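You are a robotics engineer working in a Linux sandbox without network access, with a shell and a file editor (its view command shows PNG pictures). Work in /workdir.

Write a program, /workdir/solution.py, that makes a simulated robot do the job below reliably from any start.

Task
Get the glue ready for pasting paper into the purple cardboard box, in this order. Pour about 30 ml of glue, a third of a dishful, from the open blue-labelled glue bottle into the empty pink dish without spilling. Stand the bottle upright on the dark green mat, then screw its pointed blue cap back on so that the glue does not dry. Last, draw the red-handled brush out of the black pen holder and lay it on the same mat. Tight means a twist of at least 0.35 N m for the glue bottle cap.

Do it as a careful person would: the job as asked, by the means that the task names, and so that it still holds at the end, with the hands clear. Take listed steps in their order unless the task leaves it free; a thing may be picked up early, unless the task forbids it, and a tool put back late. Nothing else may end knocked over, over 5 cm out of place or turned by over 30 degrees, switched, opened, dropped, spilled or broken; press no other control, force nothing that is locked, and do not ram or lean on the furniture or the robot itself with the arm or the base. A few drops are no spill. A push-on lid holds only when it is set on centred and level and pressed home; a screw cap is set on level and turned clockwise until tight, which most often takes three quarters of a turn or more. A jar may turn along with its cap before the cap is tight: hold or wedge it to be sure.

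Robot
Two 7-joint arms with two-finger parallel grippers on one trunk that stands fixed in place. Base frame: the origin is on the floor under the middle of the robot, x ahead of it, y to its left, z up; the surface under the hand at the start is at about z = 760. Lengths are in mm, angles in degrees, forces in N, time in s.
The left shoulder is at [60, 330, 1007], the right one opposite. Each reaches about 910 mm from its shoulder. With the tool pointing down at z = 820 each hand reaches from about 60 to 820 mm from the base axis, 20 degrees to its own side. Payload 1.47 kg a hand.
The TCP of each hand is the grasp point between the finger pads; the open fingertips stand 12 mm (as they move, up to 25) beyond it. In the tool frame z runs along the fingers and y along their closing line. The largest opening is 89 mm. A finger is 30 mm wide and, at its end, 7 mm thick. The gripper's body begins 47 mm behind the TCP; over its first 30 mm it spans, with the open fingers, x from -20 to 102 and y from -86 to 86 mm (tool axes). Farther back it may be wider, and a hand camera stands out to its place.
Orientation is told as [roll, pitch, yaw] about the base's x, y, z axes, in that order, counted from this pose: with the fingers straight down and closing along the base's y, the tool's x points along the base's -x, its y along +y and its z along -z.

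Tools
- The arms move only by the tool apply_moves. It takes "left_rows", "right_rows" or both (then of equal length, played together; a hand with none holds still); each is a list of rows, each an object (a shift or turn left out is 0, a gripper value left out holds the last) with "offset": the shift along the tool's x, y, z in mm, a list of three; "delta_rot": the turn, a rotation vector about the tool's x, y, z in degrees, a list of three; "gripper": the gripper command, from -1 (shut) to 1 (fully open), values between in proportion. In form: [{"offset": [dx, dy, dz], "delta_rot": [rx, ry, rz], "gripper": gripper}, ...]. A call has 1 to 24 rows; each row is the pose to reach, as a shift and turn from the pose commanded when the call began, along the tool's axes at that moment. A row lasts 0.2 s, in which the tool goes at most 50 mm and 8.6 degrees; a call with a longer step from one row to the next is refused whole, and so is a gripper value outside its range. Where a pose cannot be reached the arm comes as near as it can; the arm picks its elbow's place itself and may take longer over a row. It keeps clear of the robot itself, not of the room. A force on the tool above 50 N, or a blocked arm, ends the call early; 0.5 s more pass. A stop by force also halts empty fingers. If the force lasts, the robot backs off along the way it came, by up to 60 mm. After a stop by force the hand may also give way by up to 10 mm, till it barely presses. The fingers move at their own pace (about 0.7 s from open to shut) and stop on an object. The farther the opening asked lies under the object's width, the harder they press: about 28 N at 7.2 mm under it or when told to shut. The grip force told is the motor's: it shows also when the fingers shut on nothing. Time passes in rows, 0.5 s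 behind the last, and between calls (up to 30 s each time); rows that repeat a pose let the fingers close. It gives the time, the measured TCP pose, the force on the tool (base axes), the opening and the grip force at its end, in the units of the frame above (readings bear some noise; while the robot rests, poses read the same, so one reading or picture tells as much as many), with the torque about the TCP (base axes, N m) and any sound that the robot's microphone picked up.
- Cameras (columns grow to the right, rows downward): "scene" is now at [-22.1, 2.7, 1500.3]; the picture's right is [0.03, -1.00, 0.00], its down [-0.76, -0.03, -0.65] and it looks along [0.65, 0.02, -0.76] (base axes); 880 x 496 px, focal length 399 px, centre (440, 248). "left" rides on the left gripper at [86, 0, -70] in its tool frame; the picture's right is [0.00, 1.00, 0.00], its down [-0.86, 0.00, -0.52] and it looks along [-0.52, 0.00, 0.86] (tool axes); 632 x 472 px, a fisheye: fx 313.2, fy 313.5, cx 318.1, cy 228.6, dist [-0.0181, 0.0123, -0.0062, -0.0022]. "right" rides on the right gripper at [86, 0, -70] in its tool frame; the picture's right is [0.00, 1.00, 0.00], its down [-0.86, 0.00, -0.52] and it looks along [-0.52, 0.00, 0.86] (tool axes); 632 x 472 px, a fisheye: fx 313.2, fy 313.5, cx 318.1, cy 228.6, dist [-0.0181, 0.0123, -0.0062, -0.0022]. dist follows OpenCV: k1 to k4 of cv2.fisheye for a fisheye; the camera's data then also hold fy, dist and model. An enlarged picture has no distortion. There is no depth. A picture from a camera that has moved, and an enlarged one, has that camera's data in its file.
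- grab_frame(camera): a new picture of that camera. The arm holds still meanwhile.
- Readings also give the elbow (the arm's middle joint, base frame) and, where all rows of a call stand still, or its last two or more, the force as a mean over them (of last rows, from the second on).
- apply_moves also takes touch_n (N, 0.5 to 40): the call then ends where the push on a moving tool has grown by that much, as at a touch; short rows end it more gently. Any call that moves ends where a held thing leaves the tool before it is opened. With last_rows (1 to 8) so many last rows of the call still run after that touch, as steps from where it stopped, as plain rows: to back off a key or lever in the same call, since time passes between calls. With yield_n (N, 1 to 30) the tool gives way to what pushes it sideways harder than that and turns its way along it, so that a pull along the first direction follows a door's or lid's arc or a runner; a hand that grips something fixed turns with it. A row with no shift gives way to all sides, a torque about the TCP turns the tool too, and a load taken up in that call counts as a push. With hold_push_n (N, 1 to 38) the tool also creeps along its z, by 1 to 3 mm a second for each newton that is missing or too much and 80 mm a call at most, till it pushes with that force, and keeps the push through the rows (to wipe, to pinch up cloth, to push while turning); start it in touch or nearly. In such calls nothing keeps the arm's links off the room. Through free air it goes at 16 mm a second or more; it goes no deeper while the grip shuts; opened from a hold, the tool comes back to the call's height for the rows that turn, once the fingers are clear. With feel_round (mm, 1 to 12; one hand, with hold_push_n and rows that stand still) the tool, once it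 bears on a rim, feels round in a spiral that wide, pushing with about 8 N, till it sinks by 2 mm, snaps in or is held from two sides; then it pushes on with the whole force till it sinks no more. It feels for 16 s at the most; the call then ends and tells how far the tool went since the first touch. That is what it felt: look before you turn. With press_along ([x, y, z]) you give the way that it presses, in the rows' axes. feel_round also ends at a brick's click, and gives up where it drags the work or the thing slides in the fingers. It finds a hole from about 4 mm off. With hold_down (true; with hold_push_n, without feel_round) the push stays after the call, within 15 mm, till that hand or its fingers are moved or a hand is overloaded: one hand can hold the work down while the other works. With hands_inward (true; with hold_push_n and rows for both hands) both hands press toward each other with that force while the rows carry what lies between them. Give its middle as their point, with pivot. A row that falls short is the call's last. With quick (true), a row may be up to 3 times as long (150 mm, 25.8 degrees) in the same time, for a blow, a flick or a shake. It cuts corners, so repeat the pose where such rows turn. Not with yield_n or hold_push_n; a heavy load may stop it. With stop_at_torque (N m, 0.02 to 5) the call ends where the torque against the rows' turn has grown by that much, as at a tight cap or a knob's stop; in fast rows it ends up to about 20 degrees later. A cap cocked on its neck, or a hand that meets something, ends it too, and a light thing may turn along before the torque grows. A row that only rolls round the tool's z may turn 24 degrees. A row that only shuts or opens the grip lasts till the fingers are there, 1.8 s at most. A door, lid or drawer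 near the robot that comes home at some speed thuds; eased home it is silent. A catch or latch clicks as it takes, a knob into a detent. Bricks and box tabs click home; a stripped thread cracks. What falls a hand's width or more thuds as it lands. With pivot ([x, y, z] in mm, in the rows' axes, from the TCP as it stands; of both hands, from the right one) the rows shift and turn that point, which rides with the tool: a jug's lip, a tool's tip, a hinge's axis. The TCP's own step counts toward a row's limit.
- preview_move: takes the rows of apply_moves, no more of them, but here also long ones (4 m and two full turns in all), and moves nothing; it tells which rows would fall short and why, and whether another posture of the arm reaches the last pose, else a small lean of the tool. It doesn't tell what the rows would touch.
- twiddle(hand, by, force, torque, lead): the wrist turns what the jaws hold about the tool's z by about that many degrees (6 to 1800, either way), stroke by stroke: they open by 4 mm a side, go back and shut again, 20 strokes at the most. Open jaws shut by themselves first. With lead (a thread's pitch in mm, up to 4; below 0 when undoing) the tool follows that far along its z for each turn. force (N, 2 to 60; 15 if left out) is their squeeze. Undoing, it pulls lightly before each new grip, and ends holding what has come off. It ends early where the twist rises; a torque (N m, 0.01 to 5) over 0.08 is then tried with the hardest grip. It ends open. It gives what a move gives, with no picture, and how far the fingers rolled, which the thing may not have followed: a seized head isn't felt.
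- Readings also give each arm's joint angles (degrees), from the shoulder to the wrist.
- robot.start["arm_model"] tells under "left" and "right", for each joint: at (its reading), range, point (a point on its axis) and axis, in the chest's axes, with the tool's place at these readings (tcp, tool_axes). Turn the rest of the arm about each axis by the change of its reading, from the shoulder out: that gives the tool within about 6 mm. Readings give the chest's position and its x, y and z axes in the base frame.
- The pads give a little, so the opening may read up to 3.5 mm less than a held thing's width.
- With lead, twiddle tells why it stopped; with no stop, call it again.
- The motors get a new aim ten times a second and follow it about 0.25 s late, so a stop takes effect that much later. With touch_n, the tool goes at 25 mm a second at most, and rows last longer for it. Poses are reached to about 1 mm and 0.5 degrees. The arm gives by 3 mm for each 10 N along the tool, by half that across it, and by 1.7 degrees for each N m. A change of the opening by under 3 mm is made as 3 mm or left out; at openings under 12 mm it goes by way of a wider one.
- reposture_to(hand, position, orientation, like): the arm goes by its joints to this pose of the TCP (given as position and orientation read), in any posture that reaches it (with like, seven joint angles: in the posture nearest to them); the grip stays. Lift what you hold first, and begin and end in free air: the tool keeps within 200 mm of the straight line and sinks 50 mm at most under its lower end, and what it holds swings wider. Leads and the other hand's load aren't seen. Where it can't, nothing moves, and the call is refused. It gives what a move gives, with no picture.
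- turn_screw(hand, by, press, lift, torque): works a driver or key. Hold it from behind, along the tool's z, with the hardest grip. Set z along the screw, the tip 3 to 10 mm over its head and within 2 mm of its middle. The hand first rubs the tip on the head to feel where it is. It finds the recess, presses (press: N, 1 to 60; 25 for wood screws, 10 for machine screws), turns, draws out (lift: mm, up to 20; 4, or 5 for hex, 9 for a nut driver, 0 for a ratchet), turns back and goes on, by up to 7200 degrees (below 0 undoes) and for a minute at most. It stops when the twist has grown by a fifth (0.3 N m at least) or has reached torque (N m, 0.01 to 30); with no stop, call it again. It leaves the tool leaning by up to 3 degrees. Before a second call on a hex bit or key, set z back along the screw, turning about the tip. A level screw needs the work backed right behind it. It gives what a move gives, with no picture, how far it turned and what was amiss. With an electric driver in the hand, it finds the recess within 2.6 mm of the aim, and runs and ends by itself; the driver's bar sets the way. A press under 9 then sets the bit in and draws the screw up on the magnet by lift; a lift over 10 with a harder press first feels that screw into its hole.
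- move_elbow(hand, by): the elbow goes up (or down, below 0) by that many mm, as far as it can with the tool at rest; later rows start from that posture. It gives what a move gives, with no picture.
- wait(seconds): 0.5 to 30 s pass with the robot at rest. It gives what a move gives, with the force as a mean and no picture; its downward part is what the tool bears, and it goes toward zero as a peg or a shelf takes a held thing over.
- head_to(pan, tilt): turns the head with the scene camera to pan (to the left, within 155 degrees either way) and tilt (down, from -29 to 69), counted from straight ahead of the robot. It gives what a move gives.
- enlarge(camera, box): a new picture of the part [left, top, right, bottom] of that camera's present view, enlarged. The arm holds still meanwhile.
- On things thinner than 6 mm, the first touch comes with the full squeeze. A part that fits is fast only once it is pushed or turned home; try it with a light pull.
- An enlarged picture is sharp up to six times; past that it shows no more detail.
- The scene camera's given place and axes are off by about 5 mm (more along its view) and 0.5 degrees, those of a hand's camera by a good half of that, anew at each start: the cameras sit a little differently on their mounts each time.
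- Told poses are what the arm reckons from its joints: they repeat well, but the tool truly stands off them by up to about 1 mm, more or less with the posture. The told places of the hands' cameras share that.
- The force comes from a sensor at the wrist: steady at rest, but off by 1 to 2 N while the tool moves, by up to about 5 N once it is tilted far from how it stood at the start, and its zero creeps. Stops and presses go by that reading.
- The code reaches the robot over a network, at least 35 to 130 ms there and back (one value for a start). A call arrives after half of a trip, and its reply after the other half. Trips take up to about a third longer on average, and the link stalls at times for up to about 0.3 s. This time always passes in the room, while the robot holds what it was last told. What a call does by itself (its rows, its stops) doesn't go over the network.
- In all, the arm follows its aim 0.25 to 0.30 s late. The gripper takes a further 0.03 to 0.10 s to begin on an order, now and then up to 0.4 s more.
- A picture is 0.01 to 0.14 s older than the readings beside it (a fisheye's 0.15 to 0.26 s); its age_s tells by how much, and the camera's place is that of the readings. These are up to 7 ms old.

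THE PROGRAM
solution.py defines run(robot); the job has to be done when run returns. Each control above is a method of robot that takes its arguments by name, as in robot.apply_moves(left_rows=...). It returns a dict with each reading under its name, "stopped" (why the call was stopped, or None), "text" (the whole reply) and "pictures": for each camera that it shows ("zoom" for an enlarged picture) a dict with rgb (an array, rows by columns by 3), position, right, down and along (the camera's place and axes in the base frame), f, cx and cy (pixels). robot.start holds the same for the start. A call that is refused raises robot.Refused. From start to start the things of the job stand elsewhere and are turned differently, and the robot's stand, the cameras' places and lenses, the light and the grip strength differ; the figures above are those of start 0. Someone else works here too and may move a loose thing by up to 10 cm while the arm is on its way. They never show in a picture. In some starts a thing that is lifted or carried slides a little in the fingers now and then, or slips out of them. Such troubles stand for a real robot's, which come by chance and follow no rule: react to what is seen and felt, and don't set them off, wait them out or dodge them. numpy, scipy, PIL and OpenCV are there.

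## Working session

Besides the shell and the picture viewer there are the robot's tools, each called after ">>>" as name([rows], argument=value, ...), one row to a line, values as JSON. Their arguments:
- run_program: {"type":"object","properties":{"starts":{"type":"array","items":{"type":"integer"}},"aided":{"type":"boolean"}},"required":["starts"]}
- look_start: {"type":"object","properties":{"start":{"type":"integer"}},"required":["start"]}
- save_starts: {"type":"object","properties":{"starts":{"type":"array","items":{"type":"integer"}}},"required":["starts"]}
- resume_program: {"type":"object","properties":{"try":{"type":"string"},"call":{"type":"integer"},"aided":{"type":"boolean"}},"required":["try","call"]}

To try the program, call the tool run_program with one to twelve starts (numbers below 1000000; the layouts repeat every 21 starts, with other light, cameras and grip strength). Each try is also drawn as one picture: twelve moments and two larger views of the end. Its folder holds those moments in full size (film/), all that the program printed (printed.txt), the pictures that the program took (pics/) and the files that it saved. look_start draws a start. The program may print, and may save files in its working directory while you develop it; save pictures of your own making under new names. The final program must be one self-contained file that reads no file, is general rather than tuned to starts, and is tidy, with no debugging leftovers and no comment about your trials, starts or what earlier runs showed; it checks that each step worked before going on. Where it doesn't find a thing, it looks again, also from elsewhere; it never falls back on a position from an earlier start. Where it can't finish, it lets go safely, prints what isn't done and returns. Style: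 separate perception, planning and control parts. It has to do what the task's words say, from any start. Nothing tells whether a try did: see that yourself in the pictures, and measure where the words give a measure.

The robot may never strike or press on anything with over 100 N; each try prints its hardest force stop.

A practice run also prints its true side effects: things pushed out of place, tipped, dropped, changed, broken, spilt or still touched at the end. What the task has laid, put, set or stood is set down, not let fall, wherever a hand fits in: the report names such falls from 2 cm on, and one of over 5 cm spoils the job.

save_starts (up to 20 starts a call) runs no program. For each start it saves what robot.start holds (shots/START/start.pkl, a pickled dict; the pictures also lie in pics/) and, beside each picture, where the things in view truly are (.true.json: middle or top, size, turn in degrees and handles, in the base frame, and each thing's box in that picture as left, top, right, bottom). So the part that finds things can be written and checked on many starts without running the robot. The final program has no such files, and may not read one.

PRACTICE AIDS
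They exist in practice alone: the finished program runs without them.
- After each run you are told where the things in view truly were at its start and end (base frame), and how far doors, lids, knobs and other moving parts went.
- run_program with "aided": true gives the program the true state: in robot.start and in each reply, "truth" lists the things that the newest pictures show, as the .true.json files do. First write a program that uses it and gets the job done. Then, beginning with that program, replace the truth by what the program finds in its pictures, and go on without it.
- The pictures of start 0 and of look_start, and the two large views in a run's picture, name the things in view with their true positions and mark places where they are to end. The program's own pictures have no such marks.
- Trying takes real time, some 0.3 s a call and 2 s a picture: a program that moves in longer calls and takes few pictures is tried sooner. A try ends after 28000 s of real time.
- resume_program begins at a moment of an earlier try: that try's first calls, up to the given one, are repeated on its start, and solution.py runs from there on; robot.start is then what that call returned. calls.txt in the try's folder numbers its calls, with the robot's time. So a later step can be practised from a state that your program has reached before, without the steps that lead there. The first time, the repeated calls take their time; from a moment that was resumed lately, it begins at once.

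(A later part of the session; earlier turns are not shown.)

```bash
cd /workdir && cat parts/3_planning.py
```

```text
# ======================================================================== planning

GRIP_HEIGHT = 72.0      # where the bottle is taken for pouring
STEADY_HEIGHT = 55.0    # where it is held while the cap goes on
CARRY_HEIGHT = 58.0     # of the bottle's foot above the table
WANTED = 30.0           # ml of glue
ENOUGH = 27.5
LOOK_TILT = 55.0        # too little for glue to run, and the hand's camera sees the dish
MOST_TILT = 104.0
POUR_ROLL = 50.0        # the hand's place round the bottle, from straight above it
CAP_LEAN = 15.0         # a leaning hand reaches farther
STROKE = 60.0           # of the cap between two grips
THREAD_PITCH = 3.0
BRUSH_GRIP = 40.0       # from the end of the handle
BRUSH_SLANT = 60.0      # of the fingers to the brush
BOTTLE_SPOT = np.array([50.0, 160.0, 0.0])    # on the mat, from its near right corner
BRUSH_SPOT = np.array([45.0, 44.0, 0.0])      # of the handle's end

Block = namedtuple('Block', 'x y half_x half_y radius top')


def post(foot, radius, height):
    return Block(foot[0], foot[1], 0, 0, radius, foot[2] + height)


def slab(x_from, x_to, y_from, y_to, top):
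    return Block((x_from + x_to) / 2, (y_from + y_to) / 2, (x_to - x_from) / 2, (y_to - y_from) / 2, 0, top)


class Scene:
    """What has been seen on the table, and the room that it takes."""

    def __init__(self):
        self.mat = None
        self.box_front = None
        self.bystanders = []
        self.feet = {}
        self.bottle_top = RING      # or CAP_ON
        self.fallen_cap = None
        self.brush = None

    def note(self, shape, pose):
        self.feet[shape.name] = self.grounded(pose[:3, 3])
        if shape is CAP:
            self.fallen_cap = pose if pose[2, 2] < 0.5 else None

    def bottle_in_place(self):
        return apart(self.feet[BOTTLE.name], place(self.mat, BOTTLE_SPOT)) < 30

    def brush_in_place(self):
        ends = (self.brush.end, self.brush.end + self.brush.length * self.brush.direction)
        return lies_flat(self.brush) and all(self.on_mat(end) for end in ends)

    def on_mat(self, point):
        x, y, _ = place(np.linalg.inv(self.mat), point)
        return 0 < x < MAT_DEPTH and 0 < y < MAT_WIDTH

    def grounded(self, point):
        """The point brought to the height of what lies under it."""
        return np.append(point[:2], MAT_TOP if self.on_mat(point) else TABLE)

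    def blocks(self, leave_out=()):
        x, y = self.mat[:2, 3]
        blocks = [slab(150, 3000, -3000, 3000, TABLE - 4),
                  Block(-70, 0, 0, 0, 100, 1700),                 # the robot's mast
                  Block(60, 330, 0, 0, 65, 1060), Block(60, -330, 0, 0, 65, 1060),   # and shoulders
                  slab(x + 340, 3000, -3000, 3000, 3000),         # the wall behind the mat
                  slab(x - 35, 3000, -3000, y - 35, TABLE + 45),  # craft things beside the mat,
                  slab(x - 40, 3000, -3000, y - 120, TABLE + 75),  # the taller the farther off
                  slab(x + 150, 3000, -3000, y - 10, TABLE + 112)]
        if self.box_front is not None:
            (front, right), (_, left) = self.box_front
            blocks.append(slab(front - 10, front + 190, right - 15, left + 15, TABLE + 285))
        blocks += [post(foot, 32, 118) for foot in self.bystanders]
        if self.bottle_top is CAP_ON:
            leave_out = (*leave_out, CAP.name)
        sizes = {BOTTLE.name: (BOTTLE_RADIUS + 4, BOTTLE_HEIGHT + 32), CAP.name: (CAP_RADIUS, CAP_HEIGHT),
                 DISH.name: (DISH_RADIUS, DISH_HEIGHT)}
        return blocks + [post(foot, *sizes[name]) for name, foot in self.feet.items() if name not in leave_out]


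def gripper_balls(opening):
    """Balls (x, y, z, radius in the tool's frame) that cover the gripper and its camera."""
    half = opening / 2
    sides = ((half + 4, 9, 12), (half + 7, -10, 15), (half + 17, -36, 17), (half / 2 + 36, -62, 20), (14, -105, 36))
    middle = [(0, 0, -70, 26), (0, 0, -145, 42), (0, 0, -185, 44), (0, 0, -235, 50),
              (-42, 0, -90, 24), (88, 0, -76, 24), (55, 0, -105, 14)]
    return np.array([(0, sign * y, z, radius) for sign in (1, -1) for y, z, radius in sides] + middle, float)


def load_balls(hold, heights, radii):
    """Balls along the axis of a thing whose pose in the tool's frame is hold."""
    return np.column_stack([place(hold, np.outer(heights, Z)), radii])


def bottle_balls(hold):
    return load_balls(hold, (24, 50, 80, 108, 138), (29, 28, 28, 22, 13))


def clearance(centres, radii, blocks, others):
    """The least gap between each set of balls and the blocks or the other balls."""
    gap = np.full(len(centres), np.inf)
    for block in blocks:
        across = np.abs(centres[..., :2] - block[:2]) - block[2:4]
        side = np.linalg.norm(np.maximum(across, 0), axis=-1) + np.minimum(across.max(-1), 0) - block.radius
        above = centres[..., 2] - block.top
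        outside = np.hypot(np.maximum(side, 0), np.maximum(above, 0)) + np.minimum(np.maximum(side, above), 0)
        gap = np.minimum(gap, (outside - radii).min(1))
    for *centre, radius in others:
        gap = np.minimum(gap, (np.linalg.norm(centres - centre, axis=-1) - radii).min(1) - radius)
    return gap


class Arm:
    """The kinematics of one arm, worked for many postures at once."""

    def __init__(self, model, chest):
        self.rest = np.array(model['at'], float)
        self.low, self.high = np.array(model['range'], float).T
        self.points = place(chest, model['point'])
        self.axes = unit(model['axis']) @ chest[:3, :3].T
        tool = shift(model['tcp'])
        tool[:3, :3] = np.array(model['tool_axes']).T
        self.tool = chest @ tool

    def forward(self, postures):
        """The tool's pose, and a point on and the direction of each joint's axis."""
        frame = np.tile(np.eye(4), (len(postures), 1, 1))
        points, axes = np.zeros((2, len(postures), 7, 3))
        for i, (point, axis) in enumerate(zip(self.points, self.axes)):
            points[:, i] = frame[:, :3, :3] @ point + frame[:, :3, 3]
            axes[:, i] = frame[:, :3, :3] @ axis
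            spin = Rotation.from_rotvec(np.outer(postures[:, i] - self.rest[i], axis), degrees=True)
            frame[:, :3, :3] = frame[:, :3, :3] @ spin.as_matrix()
            frame[:, :3, 3] = points[:, i] - frame[:, :3, :3] @ point
        return frame @ self.tool, points, axes

    def solve(self, postures, goals, rounds):
        """The nearest postures that reach the goals, what they miss by, and how nimble they are."""
        for done in range(rounds + 1):
            tool, points, axes = self.forward(postures)
            miss = np.hstack([(goals[..., :3, 3] - tool[:, :3, 3]) / 300, np.radians(turn_between(tool, goals))])
            jacobian = np.dstack([np.cross(axes, tool[:, None, :3, 3] - points) / 300, axes])
            square = np.swapaxes(jacobian, 1, 2) @ jacobian
            if done < rounds:
                change = np.degrees(jacobian @ np.linalg.solve(square + 1e-4 * np.eye(6), miss[..., None]))[..., 0]
                change /= np.maximum(1, np.abs(change).max(1, keepdims=True) / 25)
                postures = np.clip(postures + change, self.low, self.high)
        return postures, 300 * np.linalg.norm(miss, axis=1), np.sqrt(np.abs(np.linalg.eigvalsh(square)[:, 0]))

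    def balls(self, postures, tool_balls):
        """Centres and radii of balls that cover the arm from the elbow on, with those in the tool."""
        tool, points, axes = self.forward(postures)
        wrist, elbow = points[:, 5], points[:, 3]
        back = axes[:, 4] * np.sum((elbow - wrist) * axes[:, 4], axis=1, keepdims=True)
        links = [elbow, wrist + 40 * axes[:, 5], wrist - 40 * axes[:, 5]]
        links += [wrist + part * back for part in (0.22, 0.44, 0.66, 0.88)]
        hand = tool_balls[:, :3] @ np.swapaxes(tool[:, :3, :3], 1, 2) + tool[:, None, :3, 3]
        return np.hstack([np.stack(links, axis=1), hand]), np.append([72, 48, 48, 66, 62, 58, 58], tool_balls[:, 3])

    def body(self, posture, opening):
        """The balls of one posture, as an obstacle for the other arm."""
        centres, radii = self.balls(np.array([posture], float), gripper_balls(opening))
        return np.column_stack([centres[0], radii])


Obstacles = namedtuple('Obstacles', 'blocks balls')
Plan = namedtuple('Plan', 'merit first last choices')


class Ways:
    """A bundle of alternative ways for one arm, which grows stage by stage and keeps its best.

    A way's room is the least of its margins to obstacles, joint limits and singular postures,
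    each as a share of what is ample; its travel is the joints' turning in degrees.
    """

    KEPT = 120

    def __init__(self, arm, postures, poses):
        self.arm = arm
        self.first = self.postures = np.array(postures, float)
        self.poses = np.array(poses, float)
        self.room = np.ones(len(self.first))
        self.travel = np.zeros(len(self.first))
        self.choices = [()] * len(self.first)

    @classmethod
    def leaping(cls, arm, posture, options, goal, tool_balls, obstacles):
        """Ways that begin by moving the joints from a posture to any that reaches goal(option)."""
        spread = np.random.default_rng(0).uniform(-1, 1, (36, 7))
        seeds = (40, -15, -20, 115, 0, 30, 0) + spread * (70, 65, 70, 30, 90, 80, 130)
        goals = np.repeat([goal(option) for option in options], len(seeds), axis=0)
        postures, miss, _ = arm.solve(np.tile(seeds, (len(options), 1)), goals, 24)
        ways = cls(arm, postures, goals)
        ways.choices = [(option,) for option in options for _ in seeds]
        ways._take(np.flatnonzero(miss < 1))
        for part in np.linspace(0.125, 1, 8):
            ways._check(posture + part * (ways.postures - posture), tool_balls, obstacles, limits=part == 1)
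        ways.travel += 0.5 * np.abs(ways.postures - posture).sum(1)
        ways._take(np.flatnonzero(ways.room > 0))
        return ways

    def _take(self, index):
        for name in ('first', 'postures', 'poses', 'room', 'travel'):
            setattr(self, name, getattr(self, name)[index])
        self.choices = [self.choices[i] for i in index]

    def _check(self, postures, tool_balls, obstacles, limits=True):
        if len(postures) == 0:
            return
        gap = clearance(*self.arm.balls(postures, tool_balls), *obstacles)
        self.room = np.minimum(self.room, np.where(gap > 0, gap / 25 + 0.2, -1))
        if limits:
            margin = np.minimum(postures - self.arm.low, self.arm.high - postures).min(1)
            self.room = np.minimum(self.room, (margin - 5) / 20)

    def merits(self):
        return self.room - self.travel / 2500

    def branch(self, options):
        """Go on from the best ways of each choice so far with each of the options."""
        counts, ranks = {}, np.zeros(len(self.choices))
        for i in np.argsort(-self.merits()):
            ranks[i] = counts[self.choices[i]] = counts.get(self.choices[i], 0) + 1
        self._take(np.repeat(np.argsort(0.15 * ranks - self.merits())[:self.KEPT], len(options)))
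        self.choices = [choice + (option,) for choice, option in zip(self.choices, itertools.cycle(options))]
        return self

    def go(self, corners, tool_balls, obstacles):
        """Follow the poses corners(*choices) as the robot would, and drop the ways that fail."""
        known = {choice: corners(*choice) for choice in set(self.choices)}
        for leg in range(len(next(iter(known.values()), ()))):
            if not self.choices:
                break
            goals = np.array([known[choice][leg] for choice in self.choices])
            count = steps_between(self.poses, goals, 70, 20)
            for i in range(1, count + 1):
                postures, miss, nimble = self.arm.solve(self.postures, blend(self.poses, goals, i / count), 3)
                self.travel += np.abs(postures - self.postures).sum(1)
                self.room = np.minimum(self.room, np.where(miss < 3, (nimble - 0.08) / 0.2, -1))
                self._check(postures, tool_balls, obstacles)
                self.postures = postures
            self.poses = goals
            self._take(np.flatnonzero(self.room > 0))
        return self

    def best(self):
        if not self.choices:
            return None
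        i = int(np.argmax(self.merits()))
        return Plan(self.merits()[i], self.first[i], self.postures[i], self.choices[i])


def aim(point, heading, lean, roll=0.0):
    """The tool at a point, leaning from straight down toward a heading; roll 180 puts the camera on top."""
    return shift(point) @ turn(Z, heading) @ turn(Y, -lean) @ TOOL_DOWN @ turn(Z, roll)


def raised(pose, height):
    return shift(height * Z) @ pose


def drawn_back(pose, distance):
    """The pose moved level, against the way that the fingers point."""
    return shift(-distance * unit(pose[:3, 2] * [1, 1, 0])) @ pose


def on_fingertips(pose, height):
    """The pose raised or lowered until the lower corner of its fingertips is at a height."""
    return raised(pose, height - place(pose, [(-15, 0, 25), (15, 0, 25)])[:, 2].min())


def gripped(tool, pose):
    """The pose in the tool's frame of a thing that the pads have pushed to their middle."""
    hold = np.linalg.inv(tool) @ pose
    return shift(-hold[1, 3] * Y) @ hold


def bottle_grip(foot, heading):
    return aim(foot + GRIP_HEIGHT * Z, heading, 65, 180) @ shift(-3 * Z)


def bottle_approach(foot, heading):
    """Poses from which to look at the bottle, far and near, and the pose that takes it."""
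    grip = bottle_grip(foot, heading)
    return [raised(drawn_back(grip, 120), 170), drawn_back(grip, 95), grip]


NOMINAL_HOLD = np.linalg.inv(bottle_grip(np.zeros(3), 0))


def pouring(dish, style, tilt, hold, lip_height=None):
    """The tool's pose with the bottle's lip over the dish; style is the pour's heading and side."""
    heading, side = style
    if lip_height is None:
        drop = BOTTLE_HEIGHT * np.cos(np.radians(tilt)) + 15 * np.sin(np.radians(tilt))
        lip_height = max(DISH_HEIGHT + 37, drop + 42)
    bottle = (shift(dish + lip_height * Z) @ turn(Z, heading) @ shift(-3 * X) @ turn(Y, tilt)
              @ shift([-NECK_RADIUS, 0, -BOTTLE_HEIGHT]) @ turn(Z, side * POUR_ROLL))
    return bottle @ np.linalg.inv(hold)


def upright_over(dish, style, hold):
    return pouring(dish, style, 0, hold, BOTTLE_HEIGHT + CARRY_HEIGHT)


def looking_over(dish, style, hold):
    return pouring(dish, style, LOOK_TILT, hold, 165)


def tipping(dish, style, tilt, hold):
    """The way from the look at the dish to a tilt."""
    return [pouring(dish, style, between, hold) for between in np.linspace(LOOK_TILT + 5, tilt, 5)]


def bottle_landing(spot, heading, hold):
    """Poses that bring the bottle before the spot, over it and onto it."""
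    down = shift(spot) @ turn(Z, heading) @ np.linalg.inv(hold)
    over = raised(down, CARRY_HEIGHT - 5)
    return [drawn_back(over, 70), over, down]


def backing_off(grip):
    return [drawn_back(grip, 90), raised(drawn_back(grip, 120), 170)]


POUR_STYLES = list(itertools.product(range(-180, 180, 20), (1, -1)))
LANDING_HEADINGS = range(-60, 61, 15)


def add_pour(ways, scene, hold, others):
    """Extend ways that hold the bottle by pouring into the dish and coming upright again."""
    dish, held = scene.feet[DISH.name], np.vstack([gripper_balls(52), bottle_balls(hold)])

    def corners(*choices):
        style = choices[-1]
        ends = [upright_over(dish, style, hold), looking_over(dish, style, hold)]
        return ends + [pouring(dish, style, tilt, hold) for tilt in (65, 83, MOST_TILT)] + ends[::-1]

    return ways.branch(POUR_STYLES).go(corners, held, Obstacles(scene.blocks([BOTTLE.name]), others))


def add_landing(ways, scene, hold, others):
    """Extend ways that hold the bottle by standing it on the mat and backing off."""
    spot, blocks = place(scene.mat, BOTTLE_SPOT), scene.blocks([BOTTLE.name])
    ways.branch(LANDING_HEADINGS).go(lambda *choices: bottle_landing(spot, choices[-1], hold)[:2],
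                                     np.vstack([gripper_balls(52), bottle_balls(hold)]), Obstacles(blocks, others))
    return ways.go(lambda *choices: [down := bottle_landing(spot, choices[-1], hold)[2], *backing_off(down)],
                   gripper_balls(89), Obstacles(blocks, others))


def ways_to_bottle(arm, posture, scene, others):
    """Ways to look at the bottle, take it from the side and lift it."""
    foot, empty = scene.feet[BOTTLE.name], gripper_balls(89)
    around, without = Obstacles(scene.blocks(), others), Obstacles(scene.blocks([BOTTLE.name]), others)
    ways = Ways.leaping(arm, posture, range(-180, 180, 15), lambda heading: bottle_approach(foot, heading)[0],
                        empty, around)
    ways.go(lambda heading: bottle_approach(foot, heading)[1:], empty, without)
    return ways.go(lambda heading: [raised(bottle_grip(foot, heading), CARRY_HEIGHT)], gripper_balls(52), without)


def plan_bottle(arm, posture, scene, to_pour, others):
    """A plan to take the bottle, pour from it if that is still to do, and stand it on the mat."""
    ways = ways_to_bottle(arm, posture, scene, others)
    if to_pour:
        add_pour(ways, scene, NOMINAL_HOLD, others)
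    return add_landing(ways, scene, NOMINAL_HOLD, others).best()


def first_tilt(weight):
    """The tilt at which a bottle of this weight gives a small first portion."""
    return float(np.clip(84 - 7 * (weight - 1.7), 72, 84.5))


def next_tilt(tilt, poured):
    """The tilt for the next portion: each degree more gives about 4 ml."""
    return min(MOST_TILT, tilt + float(np.clip((WANTED - poured) / 4, 0.3, 3)))


def cap_grip(foot, heading):
    """The pose that takes the cap by its ribbed skirt."""
    return aim(foot + 12.6 * Z, heading, CAP_LEAN, 180) @ shift(-18 * Z)


def cap_looks(foot, heading):
    """Two poses from which to see the cap from different sides."""
    return [raised(cap_grip(foot, heading + offset), 55) for offset in (35, -35)]


NOMINAL_CAP_HOLD = np.linalg.inv(cap_grip(np.zeros(3), 0))


def over_mouth(bottle, heading, height, hold=NOMINAL_CAP_HOLD):
    """The pose that has the cap's foot at a height above the bottle's mouth."""
    return shift(bottle + (BOTTLE_HEIGHT + height) * Z) @ turn(Z, heading) @ np.linalg.inv(hold)


def neck_approach(bottle, heading, hold=NOMINAL_CAP_HOLD):
    """Poses that bring the cap over the bottle, to where the hand's camera sees the neck past it."""
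    return [drawn_back(over_mouth(bottle, heading, 60, hold), distance) for distance in (55, 12)]


def carrying(grip, bottle):
    """Poses that lift the cap and keep it low until it has to rise before the bottle."""
    ahead = (bottle - grip[:3, 3]) * [1, 1, 0]
    spare, lifted = np.linalg.norm(ahead) - 220, raised(grip, 55)
    return [lifted, shift(spare * unit(ahead)) @ lifted if spare > 0 else raised(grip, 210)]


def screwing(pose, axis, angle):
    """Poses that turn a cap clockwise about an upright axis and follow its thread down."""
    return [raised(turn_about(axis, Z, -part) @ pose, -part * THREAD_PITCH / 360)
            for part in np.linspace(0, angle, int(angle / 4) + 2)[1:]]


def add_screwing(ways, scene, others):
    """Extend ways that hold the cap by carrying it to the bottle and turning it there."""
    bottle, balls = scene.feet[BOTTLE.name], gripper_balls(38)
    facing = round(azimuth(bottle - ways.arm.points[0]))
    ways.branch([facing + (offset if facing < 0 else -offset) for offset in (10, 20)])
    ways.go(lambda *choices: neck_approach(bottle, choices[-1]), balls, Obstacles(scene.blocks([CAP.name]), others))
    turns = ((STROKE / 2, 10), (STROKE / 2, -12), (-STROKE / 2, -12), (0, -12), (0, 60))
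    return ways.go(lambda *choices: [over_mouth(bottle, choices[-1] + angle, height) for angle, height in turns],
                   balls, Obstacles(scene.blocks([CAP.name, BOTTLE.name]), others))


def plan_cap(arm, posture, scene, others):
    """A plan to look at the cap, take it from above and screw it on."""
    foot, balls = scene.feet[CAP.name], gripper_balls(60)
    around = Obstacles(scene.blocks([CAP.name]), others)

    def corners(heading):
        grip = cap_grip(foot, heading)
        return [*cap_looks(foot, heading), raised(grip, 55), raised(grip, 12), *carrying(grip, scene.feet[BOTTLE.name])]

    ways = Ways.leaping(arm, posture, range(-180, 180, 15), lambda heading: raised(cap_grip(foot, heading), 200),
                        balls, around)
    return add_screwing(ways.go(corners, balls, around), scene, others).best()


def plan_tightening(arm, posture, scene, others):
    """A plan to screw down a cap that is on the bottle already."""
    ways = Ways.leaping(arm, posture, [0], lambda heading: neck_approach(scene.feet[BOTTLE.name], heading)[0],
                        gripper_balls(60), Obstacles(scene.blocks([CAP.name]), others))
    return add_screwing(ways, scene, others).best()


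# Ways to take a fallen cap: the tool's lean and roll, and by how much it then turns the cap up.
# Those without a turn only fetch the cap to where there is more room.
Pickup = namedtuple('Pickup', 'lean roll righting')
PICKUPS = (Pickup(32, 0, 90), Pickup(56, 180, 90), Pickup(0, 0, 0), Pickup(0, 180, 0))


def fallen_cap_grip(scene, pickup):
    """The pose that takes the fallen cap by its skirt from the nozzle's side."""
    skirt = place(scene.fallen_cap, SKIRT_MIDDLE * Z)
    grip = aim(skirt, azimuth(-scene.fallen_cap[:3, 2]), pickup.lean, pickup.roll) @ shift(-14 * Z)
    return on_fingertips(grip, scene.feet[CAP.name][2] + 2.5)


def standing_up(scene, pickup, spot, spin):
    """Poses that lift the fallen cap, turn it toward upright and bring it to a spot."""
    grip, skirt = fallen_cap_grip(scene, pickup), place(scene.fallen_cap, SKIRT_MIDDLE * Z)

    def on_the_way(part, height):
        turned = turn(Z, part * spin) @ turn(np.cross(scene.fallen_cap[:3, 2], Z), part * pickup.righting)
        return on_fingertips(shift(skirt + part * (spot - skirt)) @ turned @ shift(-skirt) @ grip, spot[2] + height)

    return [raised(grip, 55), on_the_way(0.5, 60), on_the_way(1, 55), on_the_way(1, 12)]


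def plan_standing_cap(arm, posture, scene, spot, others):
    """A plan to take the fallen cap and stand it on a spot."""
    balls, around = gripper_balls(50), Obstacles(scene.blocks([CAP.name]), others)
    ways = Ways.leaping(arm, posture, PICKUPS, lambda pickup: raised(fallen_cap_grip(scene, pickup), 150),
                        balls, around)
    ways.travel += [0 if pickup.righting else 2500 for pickup, in ways.choices]
    ways.go(lambda pickup: [raised(fallen_cap_grip(scene, pickup), 5)], balls, around)
    ways.branch(range(-210, 211, 30))
    return ways.go(lambda pickup, spin: standing_up(scene, pickup, spot, spin), balls, around).best()


def screwing_body(arm, posture, bottle, heading):
    """The balls that an arm over the bottle takes up in the course of a stroke."""
    goals = np.array([over_mouth(bottle, heading + angle, -13) for angle in (-STROKE / 2, 0, STROKE / 2)])
    postures, _, _ = arm.solve(np.tile(posture, (len(goals), 1)), goals, 10)
    return np.vstack([arm.body(posture, 38) for posture in postures])


def stepping_back(grip):
    """Poses that take the steadying hand out from under the other one."""
    near = drawn_back(grip @ shift(-40 * Z), 45)
    return [near, raised(drawn_back(near, 70), 90)]


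def steadying(foot, heading):
    """Poses that lead to a hold on the standing bottle which leaves its neck free."""
    grip = aim(foot + STEADY_HEIGHT * Z, heading, 55) @ shift(-10 * Z)
    return [*stepping_back(grip)[::-1], grip]


def plan_steadying(arm, posture, scene, others, others_later):
    """A plan to hold the bottle, clear of the other arm as it waits and as it later turns the cap."""
    foot, blocks = scene.feet[BOTTLE.name], scene.blocks([CAP.name, BOTTLE.name])
    ways = Ways.leaping(arm, posture, range(-70, 71, 10), lambda heading: steadying(foot, heading)[0],
                        gripper_balls(89), Obstacles(scene.blocks([CAP.name]), others))
    ways.go(lambda heading: steadying(foot, heading)[1:], gripper_balls(76), Obstacles(blocks, others))
    ways.go(lambda heading: steadying(foot, heading)[2:], gripper_balls(52), Obstacles(blocks, others_later))
    return ways.best()


def brush_pose(rod):
    """A pose at the end of the brush's handle, with z toward the bristles."""
    return frame_along(rod.end, rod.direction)


def brush_grip(rod, style):
    """The pose that takes the handle; style is the side from which it comes and the tool's roll."""
    side, roll = style
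    grip = (brush_pose(rod) @ shift(BRUSH_GRIP * Z) @ turn(Z, side) @ turn(Y, BRUSH_SLANT) @ turn(Z, roll)
            @ shift(-11 * Z))
    return on_fingertips(grip, MAT_TOP + 10) if lies_flat(rod) else grip


def brush_styles(rod, roll):
    """The grips that come from above: for a lying brush, only the one with its pads upright."""
    styles = sorted(((side, roll) for side in range(0, 360, 10)), key=lambda style: brush_grip(rod, style)[2, 2])
    return styles[:1] if lies_flat(rod) else [style for style in styles if brush_grip(rod, style)[2, 2] < -0.2]


def brush_approach(rod, style):
    grip = brush_grip(rod, style)
    return [raised(grip @ shift(-120 * Z), 60), grip @ shift(-70 * Z), grip]


def drawing_out(rod, grip):
    """Poses that ease the brush off the holder's rim and draw it out, or lift it where it lies."""
    if lies_flat(rod):
        return [raised(grip, 10), raised(grip, 150)]
    foot = rod.end + BRUSH_LENGTH * rod.direction
    easing = turn_about(foot, np.cross(Z, rod.direction) + 1e-6 * X, angle_between(-rod.direction, Z) / 3)
    out = -easing[:3, :3] @ rod.direction
    return [shift(length * out) @ easing @ grip for length in (12, 155)]


def brush_landing(spot, heading, hold):
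    """Poses that bring the brush down with its end on the spot, its bristles a little lower."""
    along = hold[:3, 2]
    across = unit(np.cross(along, Z))
    level = np.eye(4)
    level[:3, :3] = along, across, np.cross(along, across)
    down = turn(Z, heading) @ turn(Y, 4) @ level
    down = on_fingertips(shift(spot - place(down, hold[:3, 3])) @ down, spot[2])
    return [shift([-50, -40, 190]) @ down, raised(down, 70), raised(down, 18), down]


def add_laying(ways, scene, hold, others):
    """Extend ways that hold the brush by bringing it down to the mat."""
    spot, around = place(scene.mat, BRUSH_SPOT), Obstacles(scene.blocks(), others)
    held = np.vstack([gripper_balls(28), load_balls(hold, np.linspace(80, BRUSH_LENGTH - 8, 6), [10] * 6)])
    ways.branch(range(5, 36, 10)).go(lambda *choices: brush_landing(spot, choices[-1], hold)[:2], held, around)
    return ways.go(lambda *choices: brush_landing(spot, choices[-1], hold)[2:3], gripper_balls(28), around)


def plan_brush(arm, posture, scene, roll, others):
    """A plan to take the brush by its handle, draw it out and lay it down."""
    rod, around, balls = scene.brush, Obstacles(scene.blocks(), others), gripper_balls(40)
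    styles = brush_styles(rod, roll)
    ways = Ways.leaping(arm, posture, styles, lambda style: brush_approach(rod, style)[0], balls, around)
    ways.go(lambda style: brush_approach(rod, style)[1:] + drawing_out(rod, brush_grip(rod, style)), balls, around)
    return add_laying(ways, scene, np.linalg.inv(brush_grip(rod, styles[0])) @ brush_pose(rod), others).best()
```

```bash
cd /workdir && head -330 parts/4_control.py
```

```text
# ========================================================================= control

Pace = namedtuple('Pace', 'step angle')    # of one row
BRISK, CAREFUL, FEELING = Pace(40, 8), Pace(22, 5), Pace(1.5, 1)
ROWS_PER_CALL = 20
ROUNDS = 14
PARKING_POSTURE = (52, -63, -38, 120, -36, 113, -163)
LOOKOUT_POSTURE = (62, -27, -24, 120, -11, 85, -138)
TIGHT = 0.35    # N m
STEPS = ('pour the glue', 'stand the bottle on the mat', 'screw the cap on', 'lay the brush on the mat')


class Rig:
    """The robot and its latest readings."""

    def __init__(self, robot):
        self.robot = robot
        self.readings = dict(robot.start)

    def call(self, control, **arguments):
        try:
            reply = getattr(self.robot, control)(**arguments)
        except self.robot.Refused as refusal:
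            raise Trouble(f'{control} was refused: {refusal}') from None
        self.readings.update(reply)
        return reply


class Camera:
    def __init__(self, rig, name):
        self.rig, self.name = rig, name
        self.gains = colour_gains(rig.robot.start['pictures'][name])
        self.offset = np.zeros(3)
        self.latest = None

    def view(self):
        self.rig.call('wait', seconds=0.5)
        picture = self.rig.call('grab_frame', camera=self.name)['pictures'][self.name]
        self.latest = View(picture, self.gains, self.offset)
        return self.latest

    def correct(self, error):
        """Allow from now on for the latest view having shown things too near by error."""
        self.offset = self.offset + self.latest.axes @ error

    def closer(self, view, point, radius):
        """The surroundings of a point in the present view, enlarged if they are small in it."""
        if radius * view.scale(point) > view.size[1] / 3:
            return view
        reply = self.rig.call('enlarge', camera=self.name, box=view.box_round(point, radius))
        close = View(reply['pictures']['zoom'], self.gains)
        close.origin = view.origin
        return close

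    def find(self, view, shape, scene, near=None):
        """The pose of a thing on the table in the present view, or None."""
        feet = [pose[:3, 3] for pose, score in candidates(view, shape) if score > shape.least_score / 3]
        for foot in [foot for foot in feet if near is None or apart(foot, near) < 150][:3]:
            close = self.closer(view, foot + shape.middle * Z, 1.8 * shape.size)
            pose, score = fit_resting(close, shape, scene.grounded(foot))
            if score > shape.least_score:
                return pose
        return None

    def find_top(self, view, shape, foot, span):
        """The bottle's foot as told from the shape on its top in the present view, or None."""
        close = self.closer(view, foot + shape.middle * Z, 45)
        pose, score = fit_standing(close, shape, foot, 3, span)
        return pose[:3, 3] if score > shape.least_score else None


class Hand:
    """One arm with its gripper and its camera."""

    def __init__(self, rig, name):
        self.rig, self.name = rig, name
        self.side = 1 if name == 'left' else -1
        chest = shift(rig.readings['chest position'])
        chest[:3, :3] = np.array(rig.readings['chest axes']).T
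        self.arm = Arm(rig.readings['arm_model'][name], chest)
        self.camera = Camera(rig, name)

    def reading(self, name):
        return np.array(self.rig.readings[f'{self.name}_{name}'], float)

    @property
    def pose(self):
        return pose_from_reading(self.reading('position'), self.reading('orientation'))

    @property
    def posture(self):
        return self.reading('joint angles')

    @property
    def opening(self):
        return float(self.reading('opening'))

    def body(self):
        return self.arm.body(self.posture, self.opening)

    def ways(self):
        return Ways(self.arm, [self.posture], [self.pose])

    def rest(self, seconds):
        self.rig.call('wait', seconds=seconds)

    def twist(self):
        """The torque on the resting hand about the upright."""
        self.rest(0.5)
        return self.reading('wrist_torque')[2]

    def play(self, rows, **options):
        return self.rig.call('apply_moves', **{f'{self.name}_rows': rows}, **options)['stopped']

    def move(self, corners, pace=BRISK, **stop):
        """Go through the poses; true if the touch or twist named in stop ended the move."""
        poses = subdivide(self.pose, corners, *pace)
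        for first in range(0, len(poses), ROWS_PER_CALL):
            part = poses[first:first + ROWS_PER_CALL]
            steps = np.linalg.inv(self.pose) @ part
            stopped = self.play([{'offset': step[:3, 3].tolist(), 'delta_rot': turn_between(np.eye(4), step).tolist()}
                                 for step in steps], **stop)
            if stopped and stop and 'asked' in stopped:
                return True
            if stopped:
                raise Trouble(stopped)
            if np.linalg.norm((self.pose - part[-1])[:3, 3]) > 10:
                raise Trouble(f'the {self.name} hand fell short of its goal')
        return False

    def settle(self, pose):
        """Go to a pose, and make up for what a long move leaves over."""
        self.move([pose], CAREFUL)
        if np.linalg.norm((self.pose - pose)[:3, 3]) > 0.5:
            self.move([pose], CAREFUL)

    def feel_down(self, depth, force=3):
        """Sink until something is touched; false if nothing was within the depth."""
        return self.move([raised(self.pose, -depth)], FEELING, touch_n=force)

    def leap(self, pose, posture):
        reply = self.rig.call('reposture_to', hand=self.name, position=pose[:3, 3].tolist(),
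                              orientation=orientation_reading(pose), like=[float(angle) for angle in posture])
        if reply['stopped']:
            raise Trouble(reply['stopped'])

    def open_to(self, opening):
        self.play([{'gripper': min(1.0, opening / 44.4 - 1)}])

    def shut_on(self, name, width):
        self.play([{'gripper': -1.0}])
        if abs(self.opening - width) > 4:
            raise Trouble(f'the fingers missed the {name}')

    def park(self):
        parking = aim((300, 480 * self.side, 1120), 0, 0)
        if apart(self.pose[:3, 3], parking[:3, 3]) > 20:
            self.leap(parking, PARKING_POSTURE)

    def let_go(self):
        """Set down whatever is still between the pads, and draw the hand back."""
        if self.reading('finger_force') > 5 and self.opening > 2:
            self.feel_down(self.pose[2, 3] - TABLE)
        self.open_to(self.opening + 25)
        if self.pose[2, 3] < TABLE + 300:
            back = self.pose @ shift(-80 * Z)
            self.move([back, shift([-40, 0, max(0, TABLE + 270 - back[2, 3])]) @ back], CAREFUL)


class Load:
    """A thing between a hand's pads; a marker on it tells the hand's camera how far it slides."""

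    def __init__(self, hand, name, marker, hold):
        self.hand, self.name, self.marker, self.hold = hand, name, marker, hold
        self.width = hand.opening
        self.seen = hold
        self.seen = self._see(0)

    def in_hand(self):
        return abs(self.hand.opening - self.width) < 3

    def _see(self, doubt):
        camera, tool = self.hand.camera, self.hand.pose
        view = camera.closer(camera.view(), place(tool @ self.seen, self.marker.middle * Z), 1.4 * self.marker.size)
        seen, score = fit_held(view, self.marker, tool, self.seen)
        if score < self.marker.least_score * 0.7 or not self.in_hand():
            raise Trouble(f'the {self.name} has slipped')
        return seen if score > likeness(view, self.marker, tool @ self.seen) + doubt else self.seen

    def check(self):
        """The thing's present pose in the tool's frame."""
        seen = self._see(0.18)
        self.hold, self.seen = seen @ np.linalg.inv(self.seen) @ self.hold, seen
        return self.hold


def required(plan, purpose):
    if plan is None:
        raise Trouble(f'no clear way to {purpose}')
    return plan


class Job:
    """The steps of the job; each can be begun anew from a fresh look at the table."""

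    def __init__(self, robot):
        self.rig = Rig(robot)
        self.head = Camera(self.rig, 'scene')
        self.hands = [Hand(self.rig, 'left'), Hand(self.rig, 'right')]
        self.scene = Scene()
        self.poured = 0.0
        self.tilt = None        # of the last portion
        self.cap_spot = None    # where the cap last stood
        self.tight = False

    def work(self):
        """Do the first step that is seen to be open, until none is; gives the steps that are left."""
        actions, done = (self.handle_bottle, self.handle_bottle, self.screw_cap, self.lay_brush), 0
        for _ in range(ROUNDS):
            try:
                done = self.steps_done()
                if done == len(STEPS):
                    break
                actions[done]()
            except Trouble as trouble:
                print(f'Trouble: {trouble}')
                self.clear_hands()
        return STEPS[done:]

    def steps_done(self):
        """How many steps hold, from the first on, by a fresh look at the table."""
        if self.poured < ENOUGH:
            self.survey(BOTTLE, DISH)
            return 0
        self.survey(BOTTLE, CAP)
        if not self.scene.bottle_in_place():
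            return 1
        self.tight = self.tight and self.scene.bottle_top is CAP_ON
        if not self.tight:
            return 2
        self.spot_brush()
        return 4 if self.scene.brush_in_place() else 3

    def other(self, hand):
        return self.hands[hand is self.hands[0]]

    def choose(self, purpose, planner, *variants):
        """The hand that has the best plan, and that plan; each variant is the planner's further arguments."""
        plans = [(hand, planner(hand.arm, hand.posture, self.scene, *variant, self.other(hand).body()))
                 for hand in self.hands for variant in variants or [()]]
        return required(max((pair for pair in plans if pair[1]), key=lambda pair: pair[1].merit, default=None), purpose)

    def clear_hands(self):
        for hand in sorted(self.hands, key=lambda hand: -hand.pose[2, 3]):
            for action in (hand.let_go, hand.park):
                try:
                    action()
                except Trouble as trouble:
                    print(f'Trouble while letting go: {trouble}')

    # ---------------------------------------------------------------- looking round

    def lookouts(self):
        """Cameras that have been brought to one place after another from which the table shows."""
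        for hand in self.hands:
            hand.park()
        for pan, tilt in ((0, 52), (25, 58), (-25, 58)):
            self.rig.call('head_to', pan=pan, tilt=tilt)
            yield self.head
        for hand in self.hands:
            hand.leap(aim((400, 150 * hand.side, 1090), 0, 0), LOOKOUT_POSTURE)
            try:
                yield hand.camera
            finally:
                hand.park()

    def survey(self, *needed):
        """Find the mat and the things on the table anew, from more places while one is missing."""
        scene = self.scene = Scene()
        with closing(self.lookouts()) as cameras:
            for camera in cameras:
                view = camera.view()
                if scene.mat is None:
                    scene.mat = find_mat(view)
                    if scene.mat is None:
                        continue
                    scene.box_front = find_box_front(view)
                    scene.bystanders = find_bystanders(view, scene.mat)
                if all([shape.name in scene.feet or self.locate(camera, view, shape) for shape in (BOTTLE, DISH, CAP)]):
                    return
        missing = ['mat'] if scene.mat is None else [shape.name for shape in needed if shape.name not in scene.feet]
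        if missing:
            raise Trouble('cannot find the ' + ' and the '.join(missing))

    def locate(self, camera, view, shape):
        """Note where a thing is; false if the view does not show it."""
        scene = self.scene
        if shape is CAP and self.cap_spot is not None and BOTTLE.name in scene.feet:
            if camera.find_top(view, CAP_ON, scene.feet[BOTTLE.name], 4) is not None:
                scene.feet[CAP.name], scene.bottle_top = scene.feet[BOTTLE.name], CAP_ON
                return True
        pose = camera.find(view, shape, scene)
        if pose is not None:
            scene.note(shape, pose)
        return pose is not None

    def spot_brush(self):
        with closing(self.lookouts()) as cameras:
            for camera in cameras:
                view = camera.closer(camera.view(), place(self.scene.mat, (80, -60, 0)), 320)
                self.scene.brush = find_brush(view, self.scene.mat)
                if self.scene.brush is not None:
                    return
        raise Trouble('cannot find the brush')

    def confirm(self, hand, shape, leeway=35):
        """Find a thing with the hand's camera; it must be near where it was last seen."""
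        expected, view = self.scene.feet[shape.name], hand.camera.view()
        pose = hand.camera.find(view, shape, self.scene, expected)
        if pose is None or apart(pose[:3, 3], expected) > leeway:
            raise Trouble(f'the {shape.name} is no longer where it was seen')
        self.scene.note(shape, pose)
        return view, self.scene.feet[shape.name]

    # ------------------------------------------------------------------- the bottle

    def handle_bottle(self):
        """Take the bottle, pour what is still wanting, and stand it on the mat."""
```

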